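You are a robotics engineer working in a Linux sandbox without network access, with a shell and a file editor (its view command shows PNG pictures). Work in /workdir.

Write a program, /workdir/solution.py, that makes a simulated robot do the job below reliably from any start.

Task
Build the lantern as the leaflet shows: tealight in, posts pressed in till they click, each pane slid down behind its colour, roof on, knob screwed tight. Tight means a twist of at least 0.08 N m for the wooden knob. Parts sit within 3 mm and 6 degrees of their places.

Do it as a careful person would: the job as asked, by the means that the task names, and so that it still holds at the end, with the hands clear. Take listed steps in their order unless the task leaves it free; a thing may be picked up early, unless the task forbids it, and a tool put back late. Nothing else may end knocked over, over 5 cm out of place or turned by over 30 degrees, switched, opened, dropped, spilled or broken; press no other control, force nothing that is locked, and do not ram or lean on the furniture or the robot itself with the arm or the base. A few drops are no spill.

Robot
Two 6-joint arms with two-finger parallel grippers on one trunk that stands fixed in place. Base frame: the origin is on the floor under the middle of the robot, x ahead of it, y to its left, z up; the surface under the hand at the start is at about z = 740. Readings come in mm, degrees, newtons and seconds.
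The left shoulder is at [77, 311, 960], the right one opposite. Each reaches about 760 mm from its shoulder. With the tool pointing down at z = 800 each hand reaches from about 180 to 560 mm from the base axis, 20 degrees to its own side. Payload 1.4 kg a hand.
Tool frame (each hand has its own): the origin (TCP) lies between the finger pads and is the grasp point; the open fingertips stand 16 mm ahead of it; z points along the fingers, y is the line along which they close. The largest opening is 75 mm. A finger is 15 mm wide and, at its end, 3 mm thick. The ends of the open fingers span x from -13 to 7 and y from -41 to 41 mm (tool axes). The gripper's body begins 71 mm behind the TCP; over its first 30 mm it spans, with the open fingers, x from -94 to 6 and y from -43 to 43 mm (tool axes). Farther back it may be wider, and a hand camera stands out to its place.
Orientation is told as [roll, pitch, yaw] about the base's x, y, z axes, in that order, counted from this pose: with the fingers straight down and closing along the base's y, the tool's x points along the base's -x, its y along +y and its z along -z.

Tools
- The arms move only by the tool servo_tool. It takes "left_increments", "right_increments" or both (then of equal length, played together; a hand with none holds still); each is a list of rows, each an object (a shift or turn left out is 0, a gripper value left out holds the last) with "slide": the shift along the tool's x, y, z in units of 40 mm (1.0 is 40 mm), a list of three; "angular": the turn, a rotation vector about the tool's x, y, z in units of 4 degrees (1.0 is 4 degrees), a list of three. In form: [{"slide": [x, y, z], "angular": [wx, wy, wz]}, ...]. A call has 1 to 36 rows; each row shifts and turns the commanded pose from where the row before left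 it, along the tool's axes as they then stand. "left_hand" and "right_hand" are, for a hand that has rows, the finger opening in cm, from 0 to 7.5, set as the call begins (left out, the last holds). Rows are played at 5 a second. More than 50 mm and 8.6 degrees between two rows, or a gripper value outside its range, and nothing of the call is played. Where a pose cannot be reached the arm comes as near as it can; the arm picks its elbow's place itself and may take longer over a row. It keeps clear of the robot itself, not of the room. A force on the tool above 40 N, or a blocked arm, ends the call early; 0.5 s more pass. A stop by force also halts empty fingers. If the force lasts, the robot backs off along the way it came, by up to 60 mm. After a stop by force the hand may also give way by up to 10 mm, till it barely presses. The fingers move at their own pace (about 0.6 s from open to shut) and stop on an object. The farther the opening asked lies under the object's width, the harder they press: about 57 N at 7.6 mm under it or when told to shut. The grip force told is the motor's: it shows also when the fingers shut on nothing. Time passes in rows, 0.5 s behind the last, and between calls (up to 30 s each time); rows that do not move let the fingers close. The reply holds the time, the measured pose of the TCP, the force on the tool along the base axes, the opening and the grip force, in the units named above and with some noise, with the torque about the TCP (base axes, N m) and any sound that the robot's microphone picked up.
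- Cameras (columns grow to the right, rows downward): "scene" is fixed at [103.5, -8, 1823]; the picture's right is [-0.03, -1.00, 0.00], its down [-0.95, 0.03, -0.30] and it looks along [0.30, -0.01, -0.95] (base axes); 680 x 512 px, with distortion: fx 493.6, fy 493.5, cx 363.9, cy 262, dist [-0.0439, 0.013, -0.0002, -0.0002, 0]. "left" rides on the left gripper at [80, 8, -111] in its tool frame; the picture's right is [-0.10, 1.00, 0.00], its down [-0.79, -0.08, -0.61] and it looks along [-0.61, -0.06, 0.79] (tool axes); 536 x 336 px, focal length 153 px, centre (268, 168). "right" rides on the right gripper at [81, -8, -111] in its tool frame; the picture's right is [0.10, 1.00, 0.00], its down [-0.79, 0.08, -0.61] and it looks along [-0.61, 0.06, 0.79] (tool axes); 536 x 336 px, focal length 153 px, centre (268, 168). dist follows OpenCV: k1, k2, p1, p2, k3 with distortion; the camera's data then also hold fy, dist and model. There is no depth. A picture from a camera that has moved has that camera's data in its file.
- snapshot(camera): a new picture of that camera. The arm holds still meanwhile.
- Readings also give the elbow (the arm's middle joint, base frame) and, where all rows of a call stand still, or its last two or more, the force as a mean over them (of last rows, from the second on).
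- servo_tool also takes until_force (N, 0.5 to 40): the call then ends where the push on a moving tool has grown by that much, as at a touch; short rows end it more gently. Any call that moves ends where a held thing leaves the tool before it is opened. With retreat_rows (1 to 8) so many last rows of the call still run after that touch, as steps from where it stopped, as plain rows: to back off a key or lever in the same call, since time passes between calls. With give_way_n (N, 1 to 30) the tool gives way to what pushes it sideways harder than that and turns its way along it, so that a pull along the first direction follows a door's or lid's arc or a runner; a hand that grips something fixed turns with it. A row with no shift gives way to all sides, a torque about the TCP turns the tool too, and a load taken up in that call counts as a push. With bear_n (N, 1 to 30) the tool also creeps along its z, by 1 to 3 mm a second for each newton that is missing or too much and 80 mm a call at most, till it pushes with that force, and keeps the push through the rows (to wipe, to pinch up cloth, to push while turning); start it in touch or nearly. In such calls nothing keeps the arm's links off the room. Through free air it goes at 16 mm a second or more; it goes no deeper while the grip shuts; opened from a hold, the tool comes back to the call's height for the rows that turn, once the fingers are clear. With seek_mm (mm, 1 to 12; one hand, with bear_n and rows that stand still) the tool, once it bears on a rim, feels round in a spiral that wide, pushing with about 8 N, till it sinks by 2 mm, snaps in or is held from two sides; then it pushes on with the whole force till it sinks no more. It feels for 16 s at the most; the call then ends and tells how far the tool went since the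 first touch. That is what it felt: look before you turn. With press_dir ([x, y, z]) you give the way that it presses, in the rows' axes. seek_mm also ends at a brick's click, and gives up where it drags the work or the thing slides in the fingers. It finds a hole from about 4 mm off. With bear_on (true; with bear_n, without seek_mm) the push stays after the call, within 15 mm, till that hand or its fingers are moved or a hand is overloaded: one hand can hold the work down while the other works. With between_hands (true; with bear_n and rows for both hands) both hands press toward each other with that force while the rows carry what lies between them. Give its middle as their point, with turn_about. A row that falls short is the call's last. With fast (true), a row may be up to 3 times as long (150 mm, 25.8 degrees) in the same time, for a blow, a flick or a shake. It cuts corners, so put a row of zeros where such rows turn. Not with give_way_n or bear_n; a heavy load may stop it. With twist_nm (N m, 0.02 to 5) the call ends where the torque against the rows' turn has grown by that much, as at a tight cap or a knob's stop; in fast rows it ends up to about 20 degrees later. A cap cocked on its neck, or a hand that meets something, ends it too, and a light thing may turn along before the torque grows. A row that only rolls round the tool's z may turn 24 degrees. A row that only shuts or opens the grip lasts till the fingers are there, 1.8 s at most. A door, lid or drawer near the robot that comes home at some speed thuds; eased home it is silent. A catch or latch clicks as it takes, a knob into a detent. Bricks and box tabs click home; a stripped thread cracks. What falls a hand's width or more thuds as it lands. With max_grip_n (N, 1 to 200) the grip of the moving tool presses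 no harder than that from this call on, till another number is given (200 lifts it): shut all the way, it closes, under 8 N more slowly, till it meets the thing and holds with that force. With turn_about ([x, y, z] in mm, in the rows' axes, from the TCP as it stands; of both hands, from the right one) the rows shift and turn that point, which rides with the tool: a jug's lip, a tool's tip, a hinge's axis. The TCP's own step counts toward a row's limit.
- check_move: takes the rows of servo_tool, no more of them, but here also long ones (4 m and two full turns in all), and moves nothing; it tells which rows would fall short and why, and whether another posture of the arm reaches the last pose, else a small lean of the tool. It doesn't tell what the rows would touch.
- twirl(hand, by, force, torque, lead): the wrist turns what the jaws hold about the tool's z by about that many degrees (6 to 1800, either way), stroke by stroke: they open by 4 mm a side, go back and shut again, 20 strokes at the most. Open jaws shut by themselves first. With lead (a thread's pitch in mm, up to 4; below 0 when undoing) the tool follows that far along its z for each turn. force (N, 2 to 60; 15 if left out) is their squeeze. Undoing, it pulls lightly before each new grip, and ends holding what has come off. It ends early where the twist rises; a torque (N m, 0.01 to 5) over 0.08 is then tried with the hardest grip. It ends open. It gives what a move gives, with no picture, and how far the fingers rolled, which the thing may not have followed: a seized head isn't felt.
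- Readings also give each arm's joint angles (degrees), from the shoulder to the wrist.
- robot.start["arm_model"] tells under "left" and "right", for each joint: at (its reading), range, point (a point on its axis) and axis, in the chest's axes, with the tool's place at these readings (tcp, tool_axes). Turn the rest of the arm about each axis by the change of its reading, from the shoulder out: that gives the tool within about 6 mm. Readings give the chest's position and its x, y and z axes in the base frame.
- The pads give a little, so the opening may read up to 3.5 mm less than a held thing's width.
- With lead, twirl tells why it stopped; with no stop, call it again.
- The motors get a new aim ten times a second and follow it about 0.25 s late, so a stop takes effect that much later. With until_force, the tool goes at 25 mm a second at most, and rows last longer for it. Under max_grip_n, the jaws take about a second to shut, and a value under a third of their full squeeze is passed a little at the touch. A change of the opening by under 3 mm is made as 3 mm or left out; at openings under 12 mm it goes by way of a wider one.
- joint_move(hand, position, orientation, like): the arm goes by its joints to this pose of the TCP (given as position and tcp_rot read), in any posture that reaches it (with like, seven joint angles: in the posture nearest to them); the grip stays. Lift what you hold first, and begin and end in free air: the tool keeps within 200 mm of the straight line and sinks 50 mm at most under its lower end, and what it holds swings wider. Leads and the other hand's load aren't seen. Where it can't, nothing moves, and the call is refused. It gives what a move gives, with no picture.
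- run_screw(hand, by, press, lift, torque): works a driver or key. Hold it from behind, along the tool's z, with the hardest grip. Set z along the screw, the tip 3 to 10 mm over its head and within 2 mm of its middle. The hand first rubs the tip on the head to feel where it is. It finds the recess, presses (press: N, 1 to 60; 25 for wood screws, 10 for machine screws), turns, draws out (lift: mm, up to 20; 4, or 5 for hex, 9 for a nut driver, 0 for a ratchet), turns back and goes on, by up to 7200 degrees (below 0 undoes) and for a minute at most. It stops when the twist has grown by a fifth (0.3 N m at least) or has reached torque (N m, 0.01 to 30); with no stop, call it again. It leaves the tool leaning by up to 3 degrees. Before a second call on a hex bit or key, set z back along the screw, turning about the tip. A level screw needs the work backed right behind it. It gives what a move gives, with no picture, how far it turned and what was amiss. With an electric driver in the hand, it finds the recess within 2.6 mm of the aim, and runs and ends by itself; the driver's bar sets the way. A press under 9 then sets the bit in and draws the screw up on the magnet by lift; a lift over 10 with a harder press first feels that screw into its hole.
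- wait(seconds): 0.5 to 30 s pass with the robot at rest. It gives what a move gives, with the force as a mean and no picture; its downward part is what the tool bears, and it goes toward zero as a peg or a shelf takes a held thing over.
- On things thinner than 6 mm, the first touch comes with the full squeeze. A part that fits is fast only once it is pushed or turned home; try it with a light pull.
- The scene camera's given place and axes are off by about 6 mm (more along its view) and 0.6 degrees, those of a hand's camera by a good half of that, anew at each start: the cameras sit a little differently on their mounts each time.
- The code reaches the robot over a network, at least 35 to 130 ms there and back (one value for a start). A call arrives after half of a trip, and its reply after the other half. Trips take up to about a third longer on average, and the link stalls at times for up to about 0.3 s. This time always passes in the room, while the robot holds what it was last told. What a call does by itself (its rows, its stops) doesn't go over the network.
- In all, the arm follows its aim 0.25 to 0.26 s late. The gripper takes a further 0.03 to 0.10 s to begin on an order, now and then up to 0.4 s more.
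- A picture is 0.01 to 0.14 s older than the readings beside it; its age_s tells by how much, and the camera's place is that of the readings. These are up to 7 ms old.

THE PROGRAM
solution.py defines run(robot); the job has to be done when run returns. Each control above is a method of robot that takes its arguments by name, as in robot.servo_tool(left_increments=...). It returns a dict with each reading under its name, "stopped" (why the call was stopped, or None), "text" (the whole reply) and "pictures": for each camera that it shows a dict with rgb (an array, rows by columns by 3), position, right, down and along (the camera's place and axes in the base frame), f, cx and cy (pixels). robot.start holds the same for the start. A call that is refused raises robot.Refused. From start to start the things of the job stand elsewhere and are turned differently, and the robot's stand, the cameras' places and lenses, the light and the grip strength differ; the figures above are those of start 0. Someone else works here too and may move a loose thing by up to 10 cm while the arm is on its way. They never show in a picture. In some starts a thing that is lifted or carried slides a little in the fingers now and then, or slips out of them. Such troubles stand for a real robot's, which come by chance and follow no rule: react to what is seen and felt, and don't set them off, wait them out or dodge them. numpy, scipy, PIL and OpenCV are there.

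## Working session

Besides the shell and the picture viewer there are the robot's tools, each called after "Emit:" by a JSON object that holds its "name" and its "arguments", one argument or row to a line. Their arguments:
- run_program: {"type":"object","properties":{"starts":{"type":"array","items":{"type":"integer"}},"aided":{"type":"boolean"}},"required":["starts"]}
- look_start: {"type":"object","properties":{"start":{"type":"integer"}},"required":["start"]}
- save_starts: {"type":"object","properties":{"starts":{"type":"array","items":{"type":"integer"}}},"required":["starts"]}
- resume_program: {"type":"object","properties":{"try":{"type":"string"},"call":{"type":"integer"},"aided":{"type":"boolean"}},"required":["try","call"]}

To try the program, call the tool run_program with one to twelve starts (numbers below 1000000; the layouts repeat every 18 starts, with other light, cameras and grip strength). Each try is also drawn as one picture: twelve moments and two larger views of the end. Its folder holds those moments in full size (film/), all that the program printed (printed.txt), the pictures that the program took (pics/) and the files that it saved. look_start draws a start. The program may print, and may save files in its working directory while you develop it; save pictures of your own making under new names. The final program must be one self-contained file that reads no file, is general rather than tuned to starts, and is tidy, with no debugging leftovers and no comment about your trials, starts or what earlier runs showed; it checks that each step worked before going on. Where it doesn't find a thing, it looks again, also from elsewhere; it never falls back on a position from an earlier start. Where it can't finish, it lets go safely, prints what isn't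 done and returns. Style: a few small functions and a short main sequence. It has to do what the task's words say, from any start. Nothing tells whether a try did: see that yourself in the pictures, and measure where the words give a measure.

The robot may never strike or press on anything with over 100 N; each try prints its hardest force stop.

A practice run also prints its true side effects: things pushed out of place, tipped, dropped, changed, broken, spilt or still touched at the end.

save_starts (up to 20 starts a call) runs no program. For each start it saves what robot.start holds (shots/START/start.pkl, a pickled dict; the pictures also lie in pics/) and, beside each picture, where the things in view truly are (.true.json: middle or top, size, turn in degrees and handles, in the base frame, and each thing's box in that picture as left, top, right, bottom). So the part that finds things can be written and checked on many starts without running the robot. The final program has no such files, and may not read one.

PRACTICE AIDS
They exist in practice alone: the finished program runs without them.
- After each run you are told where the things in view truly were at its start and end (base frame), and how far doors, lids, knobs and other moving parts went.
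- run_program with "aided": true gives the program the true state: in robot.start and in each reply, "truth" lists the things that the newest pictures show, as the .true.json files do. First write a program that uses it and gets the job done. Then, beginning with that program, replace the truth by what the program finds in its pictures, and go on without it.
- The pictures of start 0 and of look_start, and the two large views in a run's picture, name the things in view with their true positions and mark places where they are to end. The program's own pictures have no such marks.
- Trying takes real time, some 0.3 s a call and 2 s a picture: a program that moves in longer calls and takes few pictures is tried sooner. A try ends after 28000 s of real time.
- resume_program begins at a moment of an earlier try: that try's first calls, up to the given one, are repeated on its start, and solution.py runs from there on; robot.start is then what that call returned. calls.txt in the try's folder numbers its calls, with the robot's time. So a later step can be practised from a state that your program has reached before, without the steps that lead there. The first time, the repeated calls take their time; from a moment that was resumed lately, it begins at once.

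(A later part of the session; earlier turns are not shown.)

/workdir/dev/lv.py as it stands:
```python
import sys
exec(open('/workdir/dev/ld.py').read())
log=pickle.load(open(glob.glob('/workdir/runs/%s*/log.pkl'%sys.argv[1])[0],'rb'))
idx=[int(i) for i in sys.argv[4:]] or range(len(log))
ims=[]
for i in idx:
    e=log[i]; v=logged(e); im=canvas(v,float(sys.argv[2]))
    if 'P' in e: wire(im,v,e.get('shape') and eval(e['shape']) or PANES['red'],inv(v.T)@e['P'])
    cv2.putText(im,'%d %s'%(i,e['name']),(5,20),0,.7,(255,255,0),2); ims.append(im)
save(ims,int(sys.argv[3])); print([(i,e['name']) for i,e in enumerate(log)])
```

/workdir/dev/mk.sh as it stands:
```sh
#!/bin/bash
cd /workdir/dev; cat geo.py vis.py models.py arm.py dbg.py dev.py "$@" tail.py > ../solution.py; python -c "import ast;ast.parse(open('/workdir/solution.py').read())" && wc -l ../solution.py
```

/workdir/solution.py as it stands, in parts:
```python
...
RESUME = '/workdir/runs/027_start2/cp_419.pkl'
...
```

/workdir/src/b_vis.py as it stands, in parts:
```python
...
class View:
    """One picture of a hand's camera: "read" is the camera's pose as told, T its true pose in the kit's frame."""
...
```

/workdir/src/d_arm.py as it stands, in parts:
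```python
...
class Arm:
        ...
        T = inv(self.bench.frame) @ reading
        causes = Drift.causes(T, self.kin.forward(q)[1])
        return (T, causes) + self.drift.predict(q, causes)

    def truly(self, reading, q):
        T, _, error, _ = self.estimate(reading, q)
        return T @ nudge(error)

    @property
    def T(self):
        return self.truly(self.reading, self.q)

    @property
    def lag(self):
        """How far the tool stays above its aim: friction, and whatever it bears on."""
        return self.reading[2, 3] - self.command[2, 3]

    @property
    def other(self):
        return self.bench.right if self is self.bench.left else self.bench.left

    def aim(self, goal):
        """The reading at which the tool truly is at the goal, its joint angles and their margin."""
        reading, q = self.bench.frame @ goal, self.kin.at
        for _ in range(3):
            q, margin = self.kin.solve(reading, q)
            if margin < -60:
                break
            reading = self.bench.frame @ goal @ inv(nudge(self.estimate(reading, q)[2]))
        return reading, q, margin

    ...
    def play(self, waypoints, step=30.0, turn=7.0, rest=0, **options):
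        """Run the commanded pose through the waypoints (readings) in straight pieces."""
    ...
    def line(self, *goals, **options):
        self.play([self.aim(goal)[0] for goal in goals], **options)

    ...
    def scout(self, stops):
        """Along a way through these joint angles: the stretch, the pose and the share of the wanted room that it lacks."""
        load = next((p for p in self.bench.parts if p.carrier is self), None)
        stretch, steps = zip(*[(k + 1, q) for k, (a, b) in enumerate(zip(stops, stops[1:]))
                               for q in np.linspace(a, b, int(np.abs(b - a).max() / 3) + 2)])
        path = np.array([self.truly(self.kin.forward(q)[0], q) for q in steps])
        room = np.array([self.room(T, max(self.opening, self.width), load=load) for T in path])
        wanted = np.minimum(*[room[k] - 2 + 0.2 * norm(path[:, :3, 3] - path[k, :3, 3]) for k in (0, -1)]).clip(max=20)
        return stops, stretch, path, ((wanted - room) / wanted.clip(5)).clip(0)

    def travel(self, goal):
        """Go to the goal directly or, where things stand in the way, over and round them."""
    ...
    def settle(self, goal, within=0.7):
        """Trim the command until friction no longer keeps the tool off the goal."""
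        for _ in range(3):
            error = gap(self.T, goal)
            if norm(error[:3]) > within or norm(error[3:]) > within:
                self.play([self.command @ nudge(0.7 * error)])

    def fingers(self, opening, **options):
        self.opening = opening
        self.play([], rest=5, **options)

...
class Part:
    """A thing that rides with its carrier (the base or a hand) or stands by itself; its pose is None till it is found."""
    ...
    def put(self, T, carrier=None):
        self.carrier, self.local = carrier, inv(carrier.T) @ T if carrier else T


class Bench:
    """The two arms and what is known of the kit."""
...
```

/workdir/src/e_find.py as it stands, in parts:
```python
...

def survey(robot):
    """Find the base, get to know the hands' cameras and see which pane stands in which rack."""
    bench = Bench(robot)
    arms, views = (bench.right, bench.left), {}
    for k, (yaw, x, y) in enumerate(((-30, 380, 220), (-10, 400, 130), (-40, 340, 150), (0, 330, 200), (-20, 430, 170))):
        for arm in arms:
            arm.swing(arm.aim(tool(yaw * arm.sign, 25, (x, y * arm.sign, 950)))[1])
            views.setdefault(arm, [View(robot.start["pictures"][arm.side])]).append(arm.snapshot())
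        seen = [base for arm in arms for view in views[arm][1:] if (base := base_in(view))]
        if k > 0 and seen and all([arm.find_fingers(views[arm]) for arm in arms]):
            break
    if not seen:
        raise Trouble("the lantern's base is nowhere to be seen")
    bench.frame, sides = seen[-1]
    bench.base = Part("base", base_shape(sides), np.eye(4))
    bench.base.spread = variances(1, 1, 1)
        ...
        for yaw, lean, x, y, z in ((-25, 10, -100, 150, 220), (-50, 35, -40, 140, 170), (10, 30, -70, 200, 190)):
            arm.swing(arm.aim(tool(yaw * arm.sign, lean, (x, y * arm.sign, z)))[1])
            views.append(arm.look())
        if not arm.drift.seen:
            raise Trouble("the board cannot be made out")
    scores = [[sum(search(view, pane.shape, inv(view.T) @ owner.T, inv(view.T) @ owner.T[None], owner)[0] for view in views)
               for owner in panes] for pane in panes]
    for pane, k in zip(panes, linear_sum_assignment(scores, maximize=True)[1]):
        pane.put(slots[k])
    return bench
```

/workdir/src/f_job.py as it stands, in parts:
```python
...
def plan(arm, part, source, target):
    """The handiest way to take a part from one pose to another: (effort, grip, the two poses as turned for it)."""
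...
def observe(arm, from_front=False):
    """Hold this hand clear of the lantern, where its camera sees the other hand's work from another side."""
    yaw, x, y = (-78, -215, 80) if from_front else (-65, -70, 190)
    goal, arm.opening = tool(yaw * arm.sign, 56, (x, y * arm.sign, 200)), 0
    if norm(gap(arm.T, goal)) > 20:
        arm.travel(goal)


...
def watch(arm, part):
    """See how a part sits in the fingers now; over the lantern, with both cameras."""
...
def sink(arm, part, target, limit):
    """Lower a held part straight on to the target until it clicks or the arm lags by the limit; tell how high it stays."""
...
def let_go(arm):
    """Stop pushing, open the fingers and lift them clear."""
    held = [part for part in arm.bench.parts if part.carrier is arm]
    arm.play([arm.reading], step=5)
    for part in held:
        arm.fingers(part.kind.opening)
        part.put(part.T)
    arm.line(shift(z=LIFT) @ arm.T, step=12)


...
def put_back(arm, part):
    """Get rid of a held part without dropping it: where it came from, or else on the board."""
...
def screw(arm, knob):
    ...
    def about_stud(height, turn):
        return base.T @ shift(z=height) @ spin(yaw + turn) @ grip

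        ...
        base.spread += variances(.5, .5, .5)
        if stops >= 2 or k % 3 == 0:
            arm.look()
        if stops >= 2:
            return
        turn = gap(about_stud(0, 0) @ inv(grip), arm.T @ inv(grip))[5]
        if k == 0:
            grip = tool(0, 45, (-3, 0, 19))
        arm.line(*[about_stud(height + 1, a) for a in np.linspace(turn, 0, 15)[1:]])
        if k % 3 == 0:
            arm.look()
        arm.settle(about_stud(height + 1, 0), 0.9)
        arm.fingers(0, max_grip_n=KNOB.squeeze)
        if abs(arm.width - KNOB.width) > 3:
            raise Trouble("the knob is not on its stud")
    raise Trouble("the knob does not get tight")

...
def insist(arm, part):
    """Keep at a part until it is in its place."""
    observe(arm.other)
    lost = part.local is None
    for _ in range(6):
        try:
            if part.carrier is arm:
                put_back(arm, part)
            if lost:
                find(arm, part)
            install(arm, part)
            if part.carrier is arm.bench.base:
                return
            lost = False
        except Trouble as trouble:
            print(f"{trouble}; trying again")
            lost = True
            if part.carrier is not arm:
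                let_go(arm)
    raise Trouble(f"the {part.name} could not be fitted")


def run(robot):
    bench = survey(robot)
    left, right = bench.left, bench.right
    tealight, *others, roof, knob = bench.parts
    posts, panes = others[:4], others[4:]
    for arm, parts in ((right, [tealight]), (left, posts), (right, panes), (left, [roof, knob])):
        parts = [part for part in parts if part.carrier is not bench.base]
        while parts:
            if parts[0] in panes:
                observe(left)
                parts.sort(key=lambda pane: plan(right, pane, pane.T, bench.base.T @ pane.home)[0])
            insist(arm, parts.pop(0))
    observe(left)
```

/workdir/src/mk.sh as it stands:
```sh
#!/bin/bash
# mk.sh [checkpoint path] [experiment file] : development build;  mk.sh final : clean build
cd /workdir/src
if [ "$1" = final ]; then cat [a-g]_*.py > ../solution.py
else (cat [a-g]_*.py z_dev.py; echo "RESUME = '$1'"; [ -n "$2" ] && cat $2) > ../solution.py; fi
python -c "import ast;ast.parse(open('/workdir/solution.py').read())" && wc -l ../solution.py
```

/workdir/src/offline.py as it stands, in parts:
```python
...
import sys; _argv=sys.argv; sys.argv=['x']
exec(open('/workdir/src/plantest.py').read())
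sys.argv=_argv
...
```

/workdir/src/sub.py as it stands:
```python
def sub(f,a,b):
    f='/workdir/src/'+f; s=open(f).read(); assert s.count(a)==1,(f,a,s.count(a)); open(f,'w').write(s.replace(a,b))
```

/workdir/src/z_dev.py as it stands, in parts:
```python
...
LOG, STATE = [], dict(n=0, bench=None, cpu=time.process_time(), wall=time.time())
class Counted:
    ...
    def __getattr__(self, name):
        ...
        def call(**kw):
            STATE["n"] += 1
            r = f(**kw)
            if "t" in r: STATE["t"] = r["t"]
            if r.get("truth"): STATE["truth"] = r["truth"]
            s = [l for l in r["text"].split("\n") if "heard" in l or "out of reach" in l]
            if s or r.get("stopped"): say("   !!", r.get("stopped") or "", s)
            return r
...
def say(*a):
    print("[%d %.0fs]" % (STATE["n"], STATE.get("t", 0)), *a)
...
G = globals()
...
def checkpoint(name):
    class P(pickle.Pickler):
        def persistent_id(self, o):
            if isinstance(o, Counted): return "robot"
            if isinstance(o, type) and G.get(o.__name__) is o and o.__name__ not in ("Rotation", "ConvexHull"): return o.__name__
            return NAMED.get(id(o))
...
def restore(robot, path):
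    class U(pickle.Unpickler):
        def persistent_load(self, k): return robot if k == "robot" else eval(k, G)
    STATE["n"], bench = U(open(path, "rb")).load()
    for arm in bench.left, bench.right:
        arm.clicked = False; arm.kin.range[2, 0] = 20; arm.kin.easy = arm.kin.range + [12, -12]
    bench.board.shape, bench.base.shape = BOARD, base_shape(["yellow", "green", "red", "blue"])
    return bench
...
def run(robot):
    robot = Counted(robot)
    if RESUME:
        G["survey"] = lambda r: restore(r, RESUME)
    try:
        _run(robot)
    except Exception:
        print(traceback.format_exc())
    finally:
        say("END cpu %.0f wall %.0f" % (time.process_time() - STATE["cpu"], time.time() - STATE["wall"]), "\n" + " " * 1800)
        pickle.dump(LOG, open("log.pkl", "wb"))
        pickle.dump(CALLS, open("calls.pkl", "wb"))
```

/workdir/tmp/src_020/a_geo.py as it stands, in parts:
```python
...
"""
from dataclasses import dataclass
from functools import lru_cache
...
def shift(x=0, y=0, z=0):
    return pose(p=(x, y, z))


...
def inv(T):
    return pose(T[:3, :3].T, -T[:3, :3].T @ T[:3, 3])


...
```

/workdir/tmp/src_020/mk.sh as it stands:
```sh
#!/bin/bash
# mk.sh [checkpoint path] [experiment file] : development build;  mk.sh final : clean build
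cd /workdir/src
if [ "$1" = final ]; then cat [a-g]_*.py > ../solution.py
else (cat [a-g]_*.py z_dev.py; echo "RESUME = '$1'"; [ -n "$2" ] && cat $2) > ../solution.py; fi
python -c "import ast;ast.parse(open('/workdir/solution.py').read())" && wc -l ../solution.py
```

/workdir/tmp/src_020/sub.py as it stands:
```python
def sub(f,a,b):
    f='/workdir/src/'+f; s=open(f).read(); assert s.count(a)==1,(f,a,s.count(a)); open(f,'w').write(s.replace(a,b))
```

View /workdir/runs/028_start2/film.png

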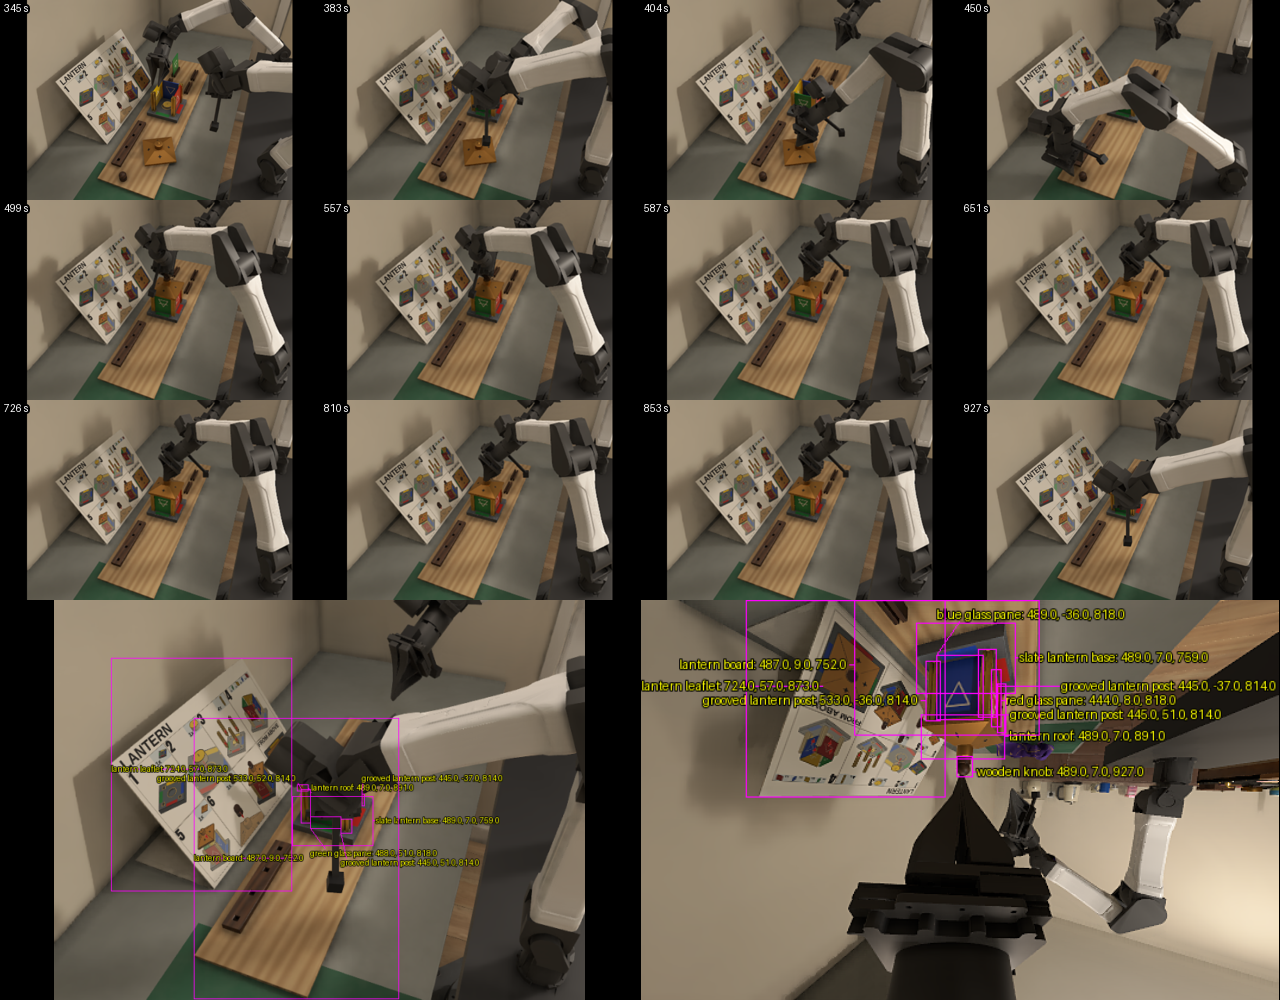

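```bash
cd /workdir; cat > tmp/exp_knob.py <<'EOF'
def lower(arm, part, place):
    def above(height):
        return shift(z=part.kind.entry + height) @ offset @ place() @ inv(part.local)
    offset = np.eye(4)
    arm.travel(above(20)); watch(arm, part)
    for dx, dy in ((0, 0), (0, -2), (0, -3.5), (0, -5), (-3, 0), (-5, 0), (0, 3)):
        offset = shift(dx, dy)
        arm.line(above(7), step=6)
        watch(arm, part)
        arm.settle(above(6))
        say("OFFSET", dx, dy)
        height = sink(arm, part, offset @ place(), 5)
        say("HEIGHT", height)
        watch(arm, part)
        say("TRUE", [(t["name"], t["centre"], t["tilt"]) for t in STATE["truth"] if "knob" in t["name"] or "roof" in t["name"]])
    raise RuntimeError("done")
EOF
cd src; ./mk.sh /workdir/runs/027_start2/cp_419.pkl ../tmp/exp_knob.py
```

```text
1289 ../solution.py
```

Emit:
{"name": "resume_program", "arguments": {
  "try": "027_start2",
  "call": 419,
  "aided": true
}}

```text
start 2: the program ran to its end; ended at 530 s after 108 calls; force stops 0; side effects: lantern knob is still touched; picture: runs/029_start2/film.png
truly, at the start (base frame, mm): beeswax tealight middle [510.0, -380.0, 756.0], turned -113.0 degrees; red glass pane middle [442.0, -265.0, 798.0], turned -90.0 degrees; blue glass pane middle [542.0, -150.0, 798.0], turned -90.0 degrees; yellow glass pane middle [442.0, -155.0, 798.0], turned -90.0 degrees; green glass pane middle [542.0, -260.0, 798.0], turned -90.0 degrees; lantern roof middle [434.0, 234.0, 777.0], turned -61.0 degrees; grooved lantern post middle [553.0, 325.0, 807.0], turned -90.0 degrees; grooved lantern post middle [553.0, 265.0, 807.0], turned -90.0 degrees; grooved lantern post middle [553.0, 205.0, 807.0], turned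 -90.0 degrees; grooved lantern post middle [553.0, 145.0, 807.0], turned -90.0 degrees; wooden knob middle [505.0, 380.0, 766.0], turned -90.0 degrees; purple moon cloth middle [418.0, 605.0, 763.0], its own corners [[350.0, 643.0, 740.0], [337.0, 532.0, 741.0], [557.0, 514.0, 740.0], [476.0, 714.0, 740.0]], 38% lying open; slate lantern base middle [485.0, 10.0, 759.0], turned -90.0 degrees; lantern board middle [485.0, 10.0, 752.0], turned -90.0 degrees
truly, at the end (base frame, mm): red glass pane middle [442.0, 10.0, 818.0], turned -90.0 degrees; blue glass pane middle [487.0, -34.0, 818.0], turned -180.0 degrees; green glass pane middle [486.0, 54.0, 818.0], turned -180.0 degrees; lantern roof middle [486.0, 10.0, 891.0], turned -90.0 degrees; grooved lantern post middle [442.0, 53.0, 814.0], turned -90.0 degrees; grooved lantern post middle [442.0, -35.0, 814.0], turned -90.0 degrees; grooved lantern post middle [530.0, 54.0, 814.0], turned -90.0 degrees; grooved lantern post middle [530.0, -34.0, 814.0], turned -90.0 degrees; wooden knob middle [486.0, 10.0, 933.0], turned -60.0 degrees; slate lantern base middle [486.0, 10.0, 759.0], turned -90.0 degrees; lantern board middle [486.0, 10.0, 752.0], turned -90.0 degrees; lantern leaflet middle [724.0, 57.0, 873.0], turned -92.0 degrees
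  0.   0. 164.] tilt 0
[527 530s] TRUE [('lantern roof', [486.0, 10.0, 891.0], 0), ('wooden knob', [486.0, 10.0, 933.0], 0)]
Traceback (most recent call last):
  File "solution.py", line 1266, in run
    _run(robot)
    ~~~~^^^^^^^
  File "solution.py", line 1151, in run
    insist(arm, parts.pop(0))
    ~~~~~~^^^^^^^^^^^^^^^^^^^
  File "solution.py", line 1183, in g
    r = f(*a, **k)
  File "solution.py", line 1128, in insist
    install(arm, part)
    ~~~~~~~^^^^^^^^^^^
  File "solution.py", line 1106, in install
    target = lower(arm, part, lambda: base.T @ home)
  File "solution.py", line 1289, in lower
    raise RuntimeError("done")
RuntimeError: done

[527 530s] END cpu 7 wall 203
```

```bash
cd /workdir; grep -E "OFFSET|HEIGHT|TRUE|sink|watch|!!" runs/029_start2/printed.txt | cut -c1-170 | head -120
```

```text
[436 461s]      watch knob [5] 0.62 (0.62 0.61) moved [-1.5 -0.  -0.8  0.   0.1 -0. ] | est [ 21.7 371.8  33.8] true [ 21. 370.  34.] tilt 0
[440 466s]      watch knob [6, 7] 0.75 (0.75 0.75) moved [-0.3 -0.   0.5 -0.   0.1  0. ] | est [ -1.2  -1.9 183.5] true [ -2.  -3. 183.] tilt 2
[443 467s]      watch knob [8, 9] 0.78 (0.78 0.77) moved [-0.1 -0.1  0.2  0.   0.1 -0. ] | est [ -0.4  -2.3 171.4] true [ -1.  -3. 171.] tilt 2
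[446 470s] OFFSET 0 0
[447 471s]       sink [-0.3  1.   5.9] [-0.2  0.  -0. ] lag [-0.4 -0.6 -2.9] limit 5.0 F [ 5.  -6.1  1.3]
[448 472s]       sink [0.4 0.2 5.8] [-0.3 -0.2  0. ] lag [ 0.1 -0.6  0.5] limit 5.0 F [-1.  -0.2  1.4]
[449 473s]       sink [ 0.4 -0.5  3.6] [-0.  -0.2 -0.1] lag [ 0.2 -1.2  1.8] limit 5.0 F [ 0.9 -0.5  1.4]
[450 474s]       sink [ 0.2  1.3 -0.6] [ 0.3 -0.2 -0. ] lag [0.2 0.1 1.1] limit 5.0 F [ 2.9 -2.1  2.8]
[451 475s]       sink [ 0.8  1.7 -1.7] [ 0.5 -0.5  0.2] lag [0.8 1.1 3.5] limit 5.0 F [ 2.9 -3.9  8. ]
[452 476s]       sink [ 1.3  2.3 -2.2] [ 0.6 -0.7  0.5] lag [1.7 2.8 6.5] limit 5.0 F [ 0.8 -2.3  9.2]
[452 476s] HEIGHT -2.2143857597832888
[454 476s]      watch knob [10, 11] 0.79 (0.79 0.78) moved [ 0.3 -0.  -0.4 -0.   0.1  0. ] | est [  1.   -0.5 163.9] true [  0.  -1. 164.] tilt 0
[454 476s] TRUE [('lantern roof', [486.0, 9.0, 891.0], 0), ('wooden knob', [486.0, 9.0, 933.0], 0)]
[457 478s]      watch knob [12, 13] 0.76 (0.76 0.74) moved [-0.2  0.   0.3 -0.  -0.   0. ] | est [ -0.3  -1.8 172.4] true [ -1.  -2. 172.] tilt 1
[459 480s] OFFSET 0 -2
[460 480s]       sink [1.8 0.1 6.9] [-0.  -0.3 -0.2] lag [ 0.6 -0.2 -0. ] limit 5.0 F [ 4.  -5.6  4.3]
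[461 482s]       sink [ 2.4 -0.5  5.2] [-0.  -0.6  0. ] lag [ 2.3 -0.8  1.8] limit 5.0 F [-6.   7.3 -2.7]
[462 483s]       sink [4.  0.1 3.6] [-0.1 -1.2  0.2] lag [ 5.2 -0.5  3.6] limit 5.0 F [-4.7  5.9 -1.4]
[463 484s]       sink [4.  0.2 3.1] [-0.2 -1.1  0. ] lag [ 7.8 -0.3  6.6] limit 5.0 F [-2.7  1.7  0. ]
[463 484s] HEIGHT 3.075542473130776
[465 484s]      watch knob [14, 15] 0.78 (0.78 0.77) moved [-0.4 -0.  -0.4 -0.1  0.1  0.1] | est [  4.   -4.  168.5] true [  3.  -5. 169.] tilt 3
[465 484s] TRUE [('lantern roof', [487.0, 6.0, 895.0], 3), ('wooden knob', [489.0, 5.0, 938.0], 3)]
[468 486s]      watch knob [16, 17] 0.73 (0.73 0.75) moved [ 0.1  0.   0.  -0.1  0.1  0. ] | est [  1.4  -3.9 173.5] true [  1.  -4. 174.] tilt 4
[469 487s] OFFSET 0 -3.5
[470 488s]       sink [ 0.6 -1.   6.2] [ 0.1  0.1 -0.1] lag [ 1.6 -0.3 -0. ] limit 5.0 F [ 5.9 -4.4  0.9]
[471 489s]       sink [-0.7  1.1  2.6] [ 0.2 -0.1  0.1] lag [ 0.7  1.  -0.2] limit 5.0 F [ 8.2 -6.6  1.2]
[472 490s]       sink [-0.5  1.   1.4] [ 0.3 -0.2  0. ] lag [0.3 1.7 2.1] limit 5.0 F [-2.2  2.3 -0.3]
[473 491s]       sink [0.1 2.3 0.3] [ 0.3 -0.2  0.2] lag [0.6 3.6 4.5] limit 5.0 F [ 2.5 -3.6  7.2]
[474 492s]       sink [-0.   1.6 -0.4] [ 0.6 -0.3  0.2] lag [0.4 4.3 7.3] limit 5.0 F [-5.7  5.1  6.4]
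[474 492s] HEIGHT -0.3933636661180972
[476 492s]      watch knob [18, 19] 0.72 (0.72 0.66) moved [ 0.3 -0.  -0.5 -0.   0.2  0. ] | est [  0.1  -3.8 164.9] true [ -1.  -4. 166.] tilt 2
[476 492s] TRUE [('lantern roof', [485.0, 7.0, 892.0], 1), ('wooden knob', [485.0, 6.0, 935.0], 2)]
[479 494s]      watch knob [20, 21] 0.72 (0.72 0.74) moved [ 0.  -0.   0.3 -0.  -0.   0. ] | est [  0.9  -6.2 172.4] true [  0.  -7. 172.] tilt 1
[482 496s] OFFSET 0 -5
[483 497s]       sink [ 0.1 -0.6  6.4] [-0.1  0.1 -0. ] lag [-0.9 -0.3 -3. ] limit 5.0 F [ 4.3 -6.2  0.3]
[484 498s]       sink [ 0.7 -0.3  5.4] [ 0.1 -0.3 -0. ] lag [-0.4 -0.5 -0.6] limit 5.0 F [-4.5  4.3 -1.7]
[485 499s]       sink [1.4 0.4 4.8] [-0.1 -0.8 -0.3] lag [0.6 0.  2.2] limit 5.0 F [ 3.6 -6.7  6.2]
[486 500s]       sink [ 1.8 -0.4  3.4] [ 0.  -1.  -0.3] lag [ 1.7 -0.5  4.3] limit 5.0 F [ 1.9 -5.3  5.3]
[487 501s]       sink [ 1.9 -0.5  2.6] [ 0.1 -0.8 -0. ] lag [ 2.8 -1.   7. ] limit 5.0 F [-7.9  4.8  2.9]
[487 501s] HEIGHT 2.5352803707560585
[489 501s]      watch knob [22, 23] 0.69 (0.69 0.72) moved [ 0.2 -0.1 -0.7 -0.  -0.   0. ] | est [  1.5  -8.1 167.9] true [  0. -10. 169.] tilt 3
[489 501s] TRUE [('lantern roof', [486.0, 2.0, 895.0], 3), ('wooden knob', [486.0, 0.0, 938.0], 3)]
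[492 503s]      watch knob [24, 25] 0.73 (0.73 0.74) moved [-0.1 -0.1  0.5 -0.  -0.1  0. ] | est [ -0.8  -4.3 170. ] true [ -2.  -6. 169.] tilt 3
[495 506s] OFFSET -3 0
[496 506s]       sink [-0.5 -0.1  7.7] [ 0.   0.2 -0. ] lag [-0.6 -0.3  0.3] limit 5.0 F [ 0.2 -1.7 -0.1]
[497 508s]       sink [ 0.2 -0.3  5.6] [-0.1  0.1 -0. ] lag [-0.3 -0.5  1.7] limit 5.0 F [-0.5  0.5  1.8]
[498 508s]       sink [ 0.6 -0.6  2.3] [-0.  -0.  -0.2] lag [ 0.3 -1.   1.8] limit 5.0 F [-0.2 -1.4  1.4]
[499 509s]       sink [ 2.2 -1.4  0.4] [-0.2 -0.7 -0.1] lag [ 2.1 -2.2  3.3] limit 5.0 F [ 4.1 -3.4  5.1]
[500 511s]       sink [ 3.   0.6 -0.9] [-0.3 -1.   0.3] lag [ 4.2 -1.1  5.4] limit 5.0 F [-4.6  4.9  0. ]
[500 511s] HEIGHT -0.9749445814661867
[502 511s]      watch knob [26, 27] 0.72 (0.72 0.74) moved [-0.1 -0.   0.  -0.  -0.   0. ] | est [  0.1  -1.  164.6] true [ -1.  -2. 165.] tilt 1
[502 511s] TRUE [('lantern roof', [485.0, 9.0, 891.0], 0), ('wooden knob', [485.0, 8.0, 934.0], 1)]
[505 512s]      watch knob [28, 29] 0.83 (0.83 0.83) moved [-0.1 -0.1  0.2 -0.  -0.1  0. ] | est [ -3.8  -0.7 174.8] true [ -4.  -1. 175.] tilt 2
[506 513s] OFFSET -5 0
[507 514s]       sink [ 0.9 -1.7  5.6] [-0.2 -0.2 -0.2] lag [ 0.9 -1.  -0.1] limit 5.0 F [ 8.  -7.6  2. ]
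[508 515s]       sink [ 1.6 -0.8  2.2] [-0.  -0.3 -0.1] lag [ 2.2 -1.3 -0.1] limit 5.0 F [ 4.7 -3.4  1.8]
[509 516s]       sink [ 1.4 -0.7  1.7] [-0.2 -0.5 -0.1] lag [ 2.9 -1.7  2.9] limit 5.0 F [ 1.9 -1.1  2.8]
[510 518s]       sink [ 3.1 -0.2  0.1] [-0.2 -1.   0.2] lag [ 5.3 -1.6  4.7] limit 5.0 F [ 3.  -2.6  4.1]
[511 519s]       sink [ 3.4 -0.3 -0.8] [-0.1 -1.1  0.3] lag [ 7.5 -1.9  7.3] limit 5.0 F [0.6 0.7 5.1]
[511 519s] HEIGHT -0.8275598416684714
[513 519s]      watch knob [30, 31] 0.76 (0.76 0.77) moved [-0.1 -0.   0.1 -0.  -0.2  0. ] | est [ -0.7  -1.6 164.1] true [ -1.  -1. 164.] tilt 0
[513 519s] TRUE [('lantern roof', [485.0, 9.0, 891.0], 0), ('wooden knob', [485.0, 9.0, 933.0], 0)]
[516 520s]      watch knob [32, 33] 0.77 (0.77 0.80) moved [ 0.2  0.  -0.  -0.   0.1  0. ] | est [ -0.    0.9 174.6] true [ -2.  -1. 175.] tilt 1
[519 523s] OFFSET 0 3
[520 524s]       sink [-0.3 -1.3  5.3] [-0.2 -0.  -0.3] lag [-1.2 -2.  -3. ] limit 5.0 F [ 4.6 -5.4 -0.5]
[521 525s]       sink [-0.  -0.1  2.8] [-0.1 -0.2 -0. ] lag [-1.2 -1.7 -2.1] limit 5.0 F [ 3.5 -4.1 -0.1]
[522 526s]       sink [0.8 0.7 0.6] [-0.1 -0.4  0.1] lag [-0.5 -1.  -0.9] limit 5.0 F [ 4.9 -6.   2. ]
[523 527s]       sink [ 0.8 -0.3 -0.5] [ 0.  -0.5  0.1] lag [-0.1 -1.5  1.5] limit 5.0 F [ 2.7 -2.6  6.9]
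[524 528s]       sink [ 2.3  0.9 -1.1] [ 0.2 -0.8  0.2] lag [ 1.8 -0.6  4.4] limit 5.0 F [-6.   3.7  2. ]
[525 530s]       sink [ 2.1  0.5 -1.5] [ 0.3 -0.9  0.2] lag [ 3.  -0.5  7.5] limit 5.0 F [-6.   4.3  4.5]
[525 530s] HEIGHT -1.4930881794037352
[527 530s]      watch knob [34, 35] 0.82 (0.82 0.82) moved [ 0.1  0.1 -0.3 -0.   0.   0. ] | est [  1.8   1.4 163.6] true [  0.   0. 164.] tilt 0
[527 530s] TRUE [('lantern roof', [486.0, 10.0, 891.0], 0), ('wooden knob', [486.0, 10.0, 933.0], 0)]
```

```bash
cd /workdir/src; python - <<'EOF'
exec(open('/workdir/src/sub.py').read())
s=open('f_job.py').read()
s=s[:s.index('def run(robot):')]+'''def build(bench):
    """The leaflet's steps in their order; of the panes, the handiest goes first."""
    left, right = bench.left, bench.right
    tealight, *others, roof, knob = bench.parts
    for arm, parts in ((right, [tealight]), (left, others[:4]), (right, others[4:]), (left, [roof, knob])):
        parts = [part for part in parts if part.carrier is not bench.base]
        while parts:
            observe(arm.other)
            if parts[0].is_pane:
                parts.sort(key=lambda pane: plan(arm, pane, pane.T, bench.base.T @ pane.home)[0])
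            insist(arm, parts.pop(0))


def withdraw(bench):
    """Lay down whatever is still held and take both hands clear."""
    for arm in (bench.left, bench.right):
        with suppress(Trouble):
            if arm.load:
                put_back(arm, arm.load)
            observe(arm)


def run(robot):
    bench = Bench(robot)
    try:
        survey(bench)
        build(bench)
        print("The lantern is built.")
    except Trouble as trouble:
        missing = [part.name for part in bench.parts if part.carrier is not bench.base] or ["everything"]
        print(f"Stopped, as {trouble}. Not fitted: {', '.join(missing)}.")
    if bench.parts:
        withdraw(bench)
'''
open('f_job.py','w').write(s)
sub('f_job.py','''    observe(arm.other)
    lost = part.local is None''','''    lost = part.local is None''')
sub('f_job.py','''    held = [part for part in arm.bench.parts if part.carrier is arm]
    arm.play([arm.reading], step=5)
    for part in held:
        arm.fingers(part.kind.opening)
''','''    arm.play([arm.reading], step=5)
    if part := arm.load:
        arm.fingers(part.kind.opening)
''')
sub('f_job.py','''        arm.line(*[about_stud(height + 1, a) for a in np.linspace(turn, 0, 15)[1:]])''','''        arm.line(*[about_stud(height + 1, a) for a in np.linspace(turn, 0, 14)[1:]], turn=8.5)''')
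sub('a_geo.py','from dataclasses','from contextlib import suppress\nfrom dataclasses')
sub('d_arm.py','''    def aim(self, goal):''','''    @property
    def load(self):
        return next((part for part in self.bench.parts if part.carrier is self), None)

    def aim(self, goal):''')
sub('d_arm.py','''        load = next((p for p in self.bench.parts if p.carrier is self), None)
''','')
sub('d_arm.py','''max(self.opening, self.width), load=load)''','''max(self.opening, self.width), load=self.load)''')
sub('e_find.py','''def survey(robot):''','''def survey(bench):''')
sub('e_find.py','''    bench = Bench(robot)
    arms, views''','''    arms, views''')
sub('e_find.py','''View(robot.start["pictures"][arm.side])''','''View(arm.robot.start["pictures"][arm.side])''')
sub('e_find.py','''        pane.put(slots[k])
    return bench
''','''        pane.put(slots[k])
''')
sub('z_dev.py','''        G["survey"] = lambda r: restore(r, RESUME)
''','''        G["survey"], real = lambda b: None, Bench
        restored = restore(robot, RESUME)
        G["Bench"] = type("Bench", (real,), dict(__new__=lambda c, r: restored))
''')
sub('z_dev.py','''if isinstance(o, type) and G.get(o.__name__) is o and''','''if isinstance(o, type) and o.__name__ in G and o.__module__ == Part.__module__ and''')
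EOF
cat plantest.py
```

```text
"""Plans (no physics) for the saved layouts."""
import sys, json, time
exec(open('/workdir/src/lv.py').read())
class Stub:
    def __init__(s,n): s.start=pickle.load(open(f'/workdir/shots/{n}/start.pkl','rb'))
def yl(T):
    z, y = T[:3, 2], T[:3, 1]
    return "%4.0f/%3.0f" % (np.degrees(np.arctan2(-y[0], y[1])), np.degrees(np.arctan2(z[0] * y[1] - z[1] * y[0], -z[2])))
ways=[]
def swing(self,q): self.q=q; self.reading=self.command=self.kin.forward(q)[0]; ways.append(1)
def play(self,w,**k):
    self.reply=dict(stopped=None)
    for r in w:
        self.q,m=self.kin.solve(r,self.q); self.reading=self.command=r
        if m<0.5: print('      !! out of reach %.1f'%m,sys._getframe(2).f_code.co_name)
def fingers(self,o,**k): self.opening=o; self.width=o or NOW[0].kind.width
Arm.swing=swing; Arm.play=play; Arm.fingers=fingers; Arm.look=lambda s:None
NOW=[None]
def stubs():
    G=globals()
    def sink(arm,part,target,limit): arm.line(target@inv(part.local)); arm.clicked=True; return 0
    def at_home(arm,part): part.put(part.home,arm.bench.base); return True
    def screw(arm,k):
        arm.line(spin(-STROKE)@arm.T); k.put(k.T); arm.fingers(40)
    G.update(confirm=lambda v,p:True,watch=lambda a,p:0,sink=sink,at_home=at_home,find=lambda a,p:0,screw=screw)
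    pick0,lower0,travel0,scout0=pick,lower,Arm.travel,Arm.scout
    def travel(arm,goal):
        ways.clear(); t=time.time(); n[0]=0; travel0(arm,goal); arm.width=arm.opening or (arm.width if any(p.carrier is arm for p in arm.bench.parts) else 0)
        print(' [%d legs %d %.2f %.0fs]'%(len(ways),n[0],best[0],time.time()-t),end='')
    n=[0]; best=[0]
    def scout(arm,stops):
        r=scout0(arm,stops); n[0]+=1; best[0]=r[-1].max() if n[0]==1 else min(best[0],r[-1].max()); return r
    def pick2(arm,part,grip):
        NOW[0]=part; print('\n  %-12s'%part.name,'%.1f'%arm.effort([part.T@grip],part.kind.opening,part),yl(part.T@grip),end=''); pick0(arm,part,grip)
    def lower2(arm,part,f):
        print(' ->','%.1f'%arm.effort([f()@inv(part.local)],part.kind.opening,part),yl(f()@inv(part.local)),f()[:3,3].round(),end=''); return lower0(arm,part,f)
    G.update(pick=pick2,lower=lower2); Arm.travel=travel; Arm.scout=scout
def setup(n):
    th={}
    for f in glob.glob(f'/workdir/shots/{n}/pics/*.true.json'):
        for t in json.load(open(f))['things']: th.setdefault(t['name'],t)
    b=Bench(Stub(n)); o=np.array(th['blue glass pane']['centre'])-[57,-160,29]; b.frame=shift(*o); b.base=Part('base',BASE,np.eye(4)); b.base.spread=np.eye(3)
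    posts=[Part("post", POST.shape, shift(x, y, -8), POST, shift(i * SOCKET, j * SOCKET, -1)) for (x, y), (i, j) in zip(POST_RACK, [(1, -1), (1, 1), (-1, -1), (-1, 1)])]
    slot=dict(zip(("blue", "green", "yellow", "red"),PANE_RACK))
    panes=[Part(c+' pane',PANES[c].shape,shift(*slot[c],-20)@pitch(2),PANES[c],spin(90*k)@shift(SOCKET)) for k,c in enumerate(SIDES)]
    t=th['beeswax tealight']; tea=Part('tealight',TEALIGHT.shape,shift(*(t['centre']-o))@pose(rot([t['tilt'],0,0]))@shift(z=-7.5),TEALIGHT,shift(z=-4))
    t=th['lantern roof']; roof=Part('roof',ROOF.shape,shift(*(t['centre']-o))@spin(t['yaw']+90)@shift(z=-28),ROOF,shift(z=94))
    t=th['wooden knob']; knob=Part('knob',KNOB.shape,shift(*(t['centre']-o))@spin(t['yaw'])@pitch(t['tilt'])@shift(z=-17),KNOB,shift(z=141))
    b.parts=[tea,*posts,*panes,roof,knob]; return b
if __name__=='__main__' and sys.argv[0].endswith('plantest.py'):
  stubs()
  for n in map(int,sys.argv[2:]):
    print('\nlayout',n,end=''); b=setup(n); t=time.time()
    for arm in b.left,b.right: arm.swing(arm.aim(tool(10*arm.sign,30,(-70,200*arm.sign,190)))[1])
    if sys.argv[1]=='part':
        tea=b.parts[0]; insist(b.right,tea)
        for p in b.parts[1:9]: p.put(p.home,b.base)
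    survey=lambda r:b
    try: run(None)
    except Trouble as e: print('FAILED',e)
    print('\n  %.0fs'%(time.time()-t))
```

```bash
cd /workdir; python - <<'EOF'
s=open('src/plantest.py').read()
s=s.replace("    survey=lambda r:b\n    try: run(None)","    try: build(b); withdraw(b)")
open('src/plantest.py','w').write(s)
EOF
(timeout 560 python src/plantest.py part 1 3 4 5 6 8 10 > tmp/p1.txt 2>&1 &  timeout 560 python src/plantest.py part 11 12 13 14 15 16 17 > tmp/p2.txt 2>&1; wait); cat tmp/p1.txt tmp/p2.txt | cut -c1-220
```

```text
layout 1 [1 legs 1 0.00 0s]
  tealight     1.0   -0/ 25 [2 legs 4 0.10 0s] -> 2.5   -0/ 25 [ 0.  0. -4.] [3 legs 13 0.00 1s] [2 legs 2 0.00 0s]
  roof         0.5    8/ 50 [1 legs 1 0.00 0s] -> 0.5   -0/ 50 [ 0.  0. 94.] [2 legs 6 0.01 0s]
  knob         2.6   90/-15 [2 legs 3 0.06 0s] -> 0.7   15/ 75 [  0.   0. 148.] [2 legs 3 0.07 0s] [2 legs 2 0.00 0s]
  3s

layout 3 [1 legs 1 0.00 0s]
  tealight     1.0   -0/ 25 [1 legs 1 0.00 0s] -> 2.5   -0/ 25 [ 0.  0. -4.] [3 legs 11 0.00 1s] [2 legs 2 0.00 0s]
  roof         0.5    8/ 50 [1 legs 1 0.00 0s] -> 0.5   -0/ 50 [ 0.  0. 94.] [2 legs 6 0.01 0s]
  knob         2.6  -53/-30 [2 legs 2 0.00 0s] -> 0.9   15/ 60 [  0.   0. 148.] [2 legs 2 0.00 0s] [1 legs 1 0.05 0s]
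  2s

layout 4 [1 legs 1 0.00 0s]
  tealight     1.0   20/ 25 [1 legs 1 0.03 0s] -> 2.5   -0/ 25 [ 0.  0. -4.] [4 legs 19 0.09 1s] [2 legs 2 0.00 0s]
  roof         0.5    8/ 50 [1 legs 1 0.00 0s] -> 0.5   -0/ 50 [ 0.  0. 94.] [2 legs 6 0.01 0s]
  knob         2.0  -14/  0 [2 legs 2 0.01 0s] -> 2.0 -105/ -0 [-59. 184.  -7.] [1 legs 1 0.00 0s]
  knob         2.4   75/-30 [2 legs 2 0.00 0s] -> 0.9   15/ 60 [  0.   0. 148.] [2 legs 3 0.04 0s] [1 legs 1 0.05 0s]
  10s

layout 5 [1 legs 1 0.00 0s]
  tealight     0.7  -62/  4 [2 legs 2 0.02 0s] -> 2.5   -0/ 25 [ 0.  0. -4.] [3 legs 11 0.00 1s] [2 legs 2 0.00 0s]
  roof         0.5  -82/ 50 [1 legs 1 0.00 0s] -> 0.5   -0/ 50 [ 0.  0. 94.] [3 legs 10 0.00 1s]
  knob         2.0  -23/  0 [2 legs 2 0.00 0s] -> 2.0 -105/ -0 [-59. 184.  -7.] [1 legs 1 0.00 0s]
  knob         2.4   75/-30 [2 legs 2 0.00 0s] -> 0.9   -0/ 60 [  0.   0. 148.] [2 legs 5 0.00 0s] [1 legs 1 0.07 0s]
  11s

layout 6 [1 legs 1 0.00 0s]
  tealight     1.0   -0/ 25 [2 legs 2 0.00 0s] -> 2.5   -0/ 25 [ 0.  0. -4.] [2 legs 9 0.00 1s] [2 legs 2 0.00 0s]
  roof         0.5    8/ 50 [1 legs 1 0.00 0s] -> 0.5   -0/ 50 [ 0.  0. 94.] [2 legs 6 0.01 0s]
  knob         2.0  -19/  0 [2 legs 2 0.00 0s] -> 2.0 -105/ -0 [-59. 184.  -7.] [1 legs 1 0.00 0s]
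  knob         2.4   75/-30 [2 legs 2 0.00 0s] -> 0.9   30/ 60 [  0.   0. 148.] [2 legs 5 0.00 1s] [1 legs 1 0.00 0s]
  10s

layout 8 [1 legs 1 0.00 0s]
  tealight     1.0   20/ 25 [1 legs 1 0.03 0s] -> 2.5   -0/ 25 [ 0.  0. -4.] [4 legs 19 0.09 1s] [2 legs 2 0.00 0s]
  roof         0.5    8/ 50 [1 legs 1 0.00 0s] -> 0.5   -0/ 50 [ 0.  0. 94.] [2 legs 6 0.01 0s]
  knob         1.6  -30/ 40 [2 legs 2 0.09 0s] -> 0.7   15/ 40 [  0.   0. 148.] [2 legs 2 0.00 0s] [1 legs 1 0.00 0s]
  3s

layout 10 [1 legs 1 0.00 0s]
  tealight     1.0  -60/ 25 [2 legs 2 0.00 0s] -> 2.5   -0/ 25 [ 0.  0. -4.] [3 legs 10 0.00 1s] [2 legs 2 0.00 0s]
  roof         0.5    8/ 50 [1 legs 1 0.00 0s] -> 0.5   -0/ 50 [ 0.  0. 94.] [2 legs 6 0.01 0s]
  knob         2.1   98/ -4 [2 legs 2 0.04 0s] -> 0.8   15/ 88 [  0.   0. 148.] [2 legs 5 0.00 1s] [1 legs 1 0.10 0s]
  3s

layout 11 [1 legs 1 0.00 0s]
  tealight     1.0   -0/ 25 [2 legs 2 0.00 0s] -> 2.5   -0/ 25 [ 0.  0. -4.] [2 legs 9 0.00 1s] [2 legs 2 0.00 0s]
  roof         0.5    8/ 50 [1 legs 1 0.00 0s] -> 0.5   -0/ 50 [ 0.  0. 94.] [2 legs 6 0.01 0s]
  knob         2.5  116/-30 [2 legs 3 0.03 0s] -> 0.9   30/ 60 [  0.   0. 148.] [3 legs 12 0.00 1s] [1 legs 1 0.00 0s]
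  4s

layout 12 [1 legs 1 0.00 0s]
  tealight     1.0   -0/ 25 [2 legs 2 0.00 0s] -> 2.5   -0/ 25 [ 0.  0. -4.] [3 legs 11 0.00 1s] [2 legs 2 0.00 0s]
  roof         0.5    8/ 50 [1 legs 1 0.00 0s] -> 0.5   -0/ 50 [ 0.  0. 94.] [2 legs 6 0.01 0s]
  knob         2.1   45/ -2 [2 legs 2 0.00 0s] -> 0.8   15/ 88 [  0.   0. 148.] [2 legs 3 0.08 0s] [1 legs 1 0.10 0s]
  3s

layout 13 [1 legs 1 0.00 0s]
  tealight     1.0   20/ 25 [1 legs 1 0.03 0s] -> 2.5   -0/ 25 [ 0.  0. -4.] [4 legs 19 0.09 1s] [2 legs 2 0.00 0s]
  roof         0.5    8/ 50 [1 legs 1 0.00 0s] -> 0.5   -0/ 50 [ 0.  0. 94.] [2 legs 6 0.01 0s]
  knob         1.6  -30/ 40 [2 legs 2 0.09 0s] -> 0.7   15/ 40 [  0.   0. 148.] [2 legs 2 0.00 0s] [1 legs 1 0.00 0s]
  3s

layout 14 [1 legs 1 0.00 0s]
  tealight     1.0   -0/ 25 [2 legs 5 0.00 0s] -> 2.5   -0/ 25 [ 0.  0. -4.] [3 legs 11 0.09 1s] [2 legs 2 0.00 0s]
  roof         0.5    8/ 50 [1 legs 1 0.00 0s] -> 0.5   -0/ 50 [ 0.  0. 94.] [2 legs 6 0.01 0s]
  knob         2.6  -66/-15 [2 legs 3 0.00 0s] -> 0.7   15/ 75 [  0.   0. 148.] [2 legs 3 0.00 0s] [2 legs 2 0.00 0s]
  3s

layout 15 [1 legs 1 0.00 0s]
  tealight     1.0   -0/ 25 [2 legs 2 0.07 0s] -> 2.5   -0/ 25 [ 0.  0. -4.] [3 legs 11 0.00 1s] [2 legs 2 0.00 0s]
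  roof         0.5  -79/ 50 [1 legs 1 0.00 0s] -> 0.5   -0/ 50 [ 0.  0. 94.] [3 legs 10 0.00 1s]
  knob         2.2    3/  0 [2 legs 2 0.00 0s] -> 2.0 -105/ -0 [-59. 184.  -7.] [1 legs 1 0.03 0s]
  knob         2.4   75/-30 [2 legs 2 0.00 0s] -> 0.9   15/ 60 [  0.   0. 148.] [2 legs 3 0.04 0s] [1 legs 1 0.05 0s]
  11s

layout 16 [1 legs 1 0.00 0s]
  tealight     1.0   -0/ 25 [1 legs 1 0.00 0s] -> 2.5   -0/ 25 [ 0.  0. -4.] [3 legs 10 0.04 1s] [2 legs 2 0.00 0s]
  roof         0.5    8/ 50 [1 legs 1 0.00 0s] -> 0.5   -0/ 50 [ 0.  0. 94.] [2 legs 6 0.01 0s]
  knob         1.6  -30/ 40 [2 legs 2 0.09 0s] -> 0.7   15/ 40 [  0.   0. 148.] [2 legs 2 0.00 0s] [1 legs 1 0.00 0s]
  2s

layout 17 [1 legs 1 0.00 0s]
  tealight     0.7  -62/  7 [2 legs 2 0.00 0s] -> 2.5   -0/ 25 [ 0.  0. -4.] [3 legs 11 0.00 1s] [2 legs 2 0.00 0s]
  roof         0.5    8/ 50 [1 legs 1 0.00 0s] -> 0.5   -0/ 50 [ 0.  0. 94.] [2 legs 6 0.01 0s]
  knob         3.0   33/ -2 [2 legs 2 0.04 0s] -> 0.8   15/ 88 [  0.   0. 148.] [2 legs 3 0.00 0s] [1 legs 1 0.06 0s]
  3s
```

```bash
cd /workdir/src; python - <<'EOF'
exec(open('/workdir/src/sub.py').read())
sub('z_dev.py','''            r = f(**kw)
''','''            if STATE.get("t", 0) > 1400: raise RuntimeError("too long")
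            r = f(**kw)
''')
EOF
./mk.sh
```

```text
1296 ../solution.py
```

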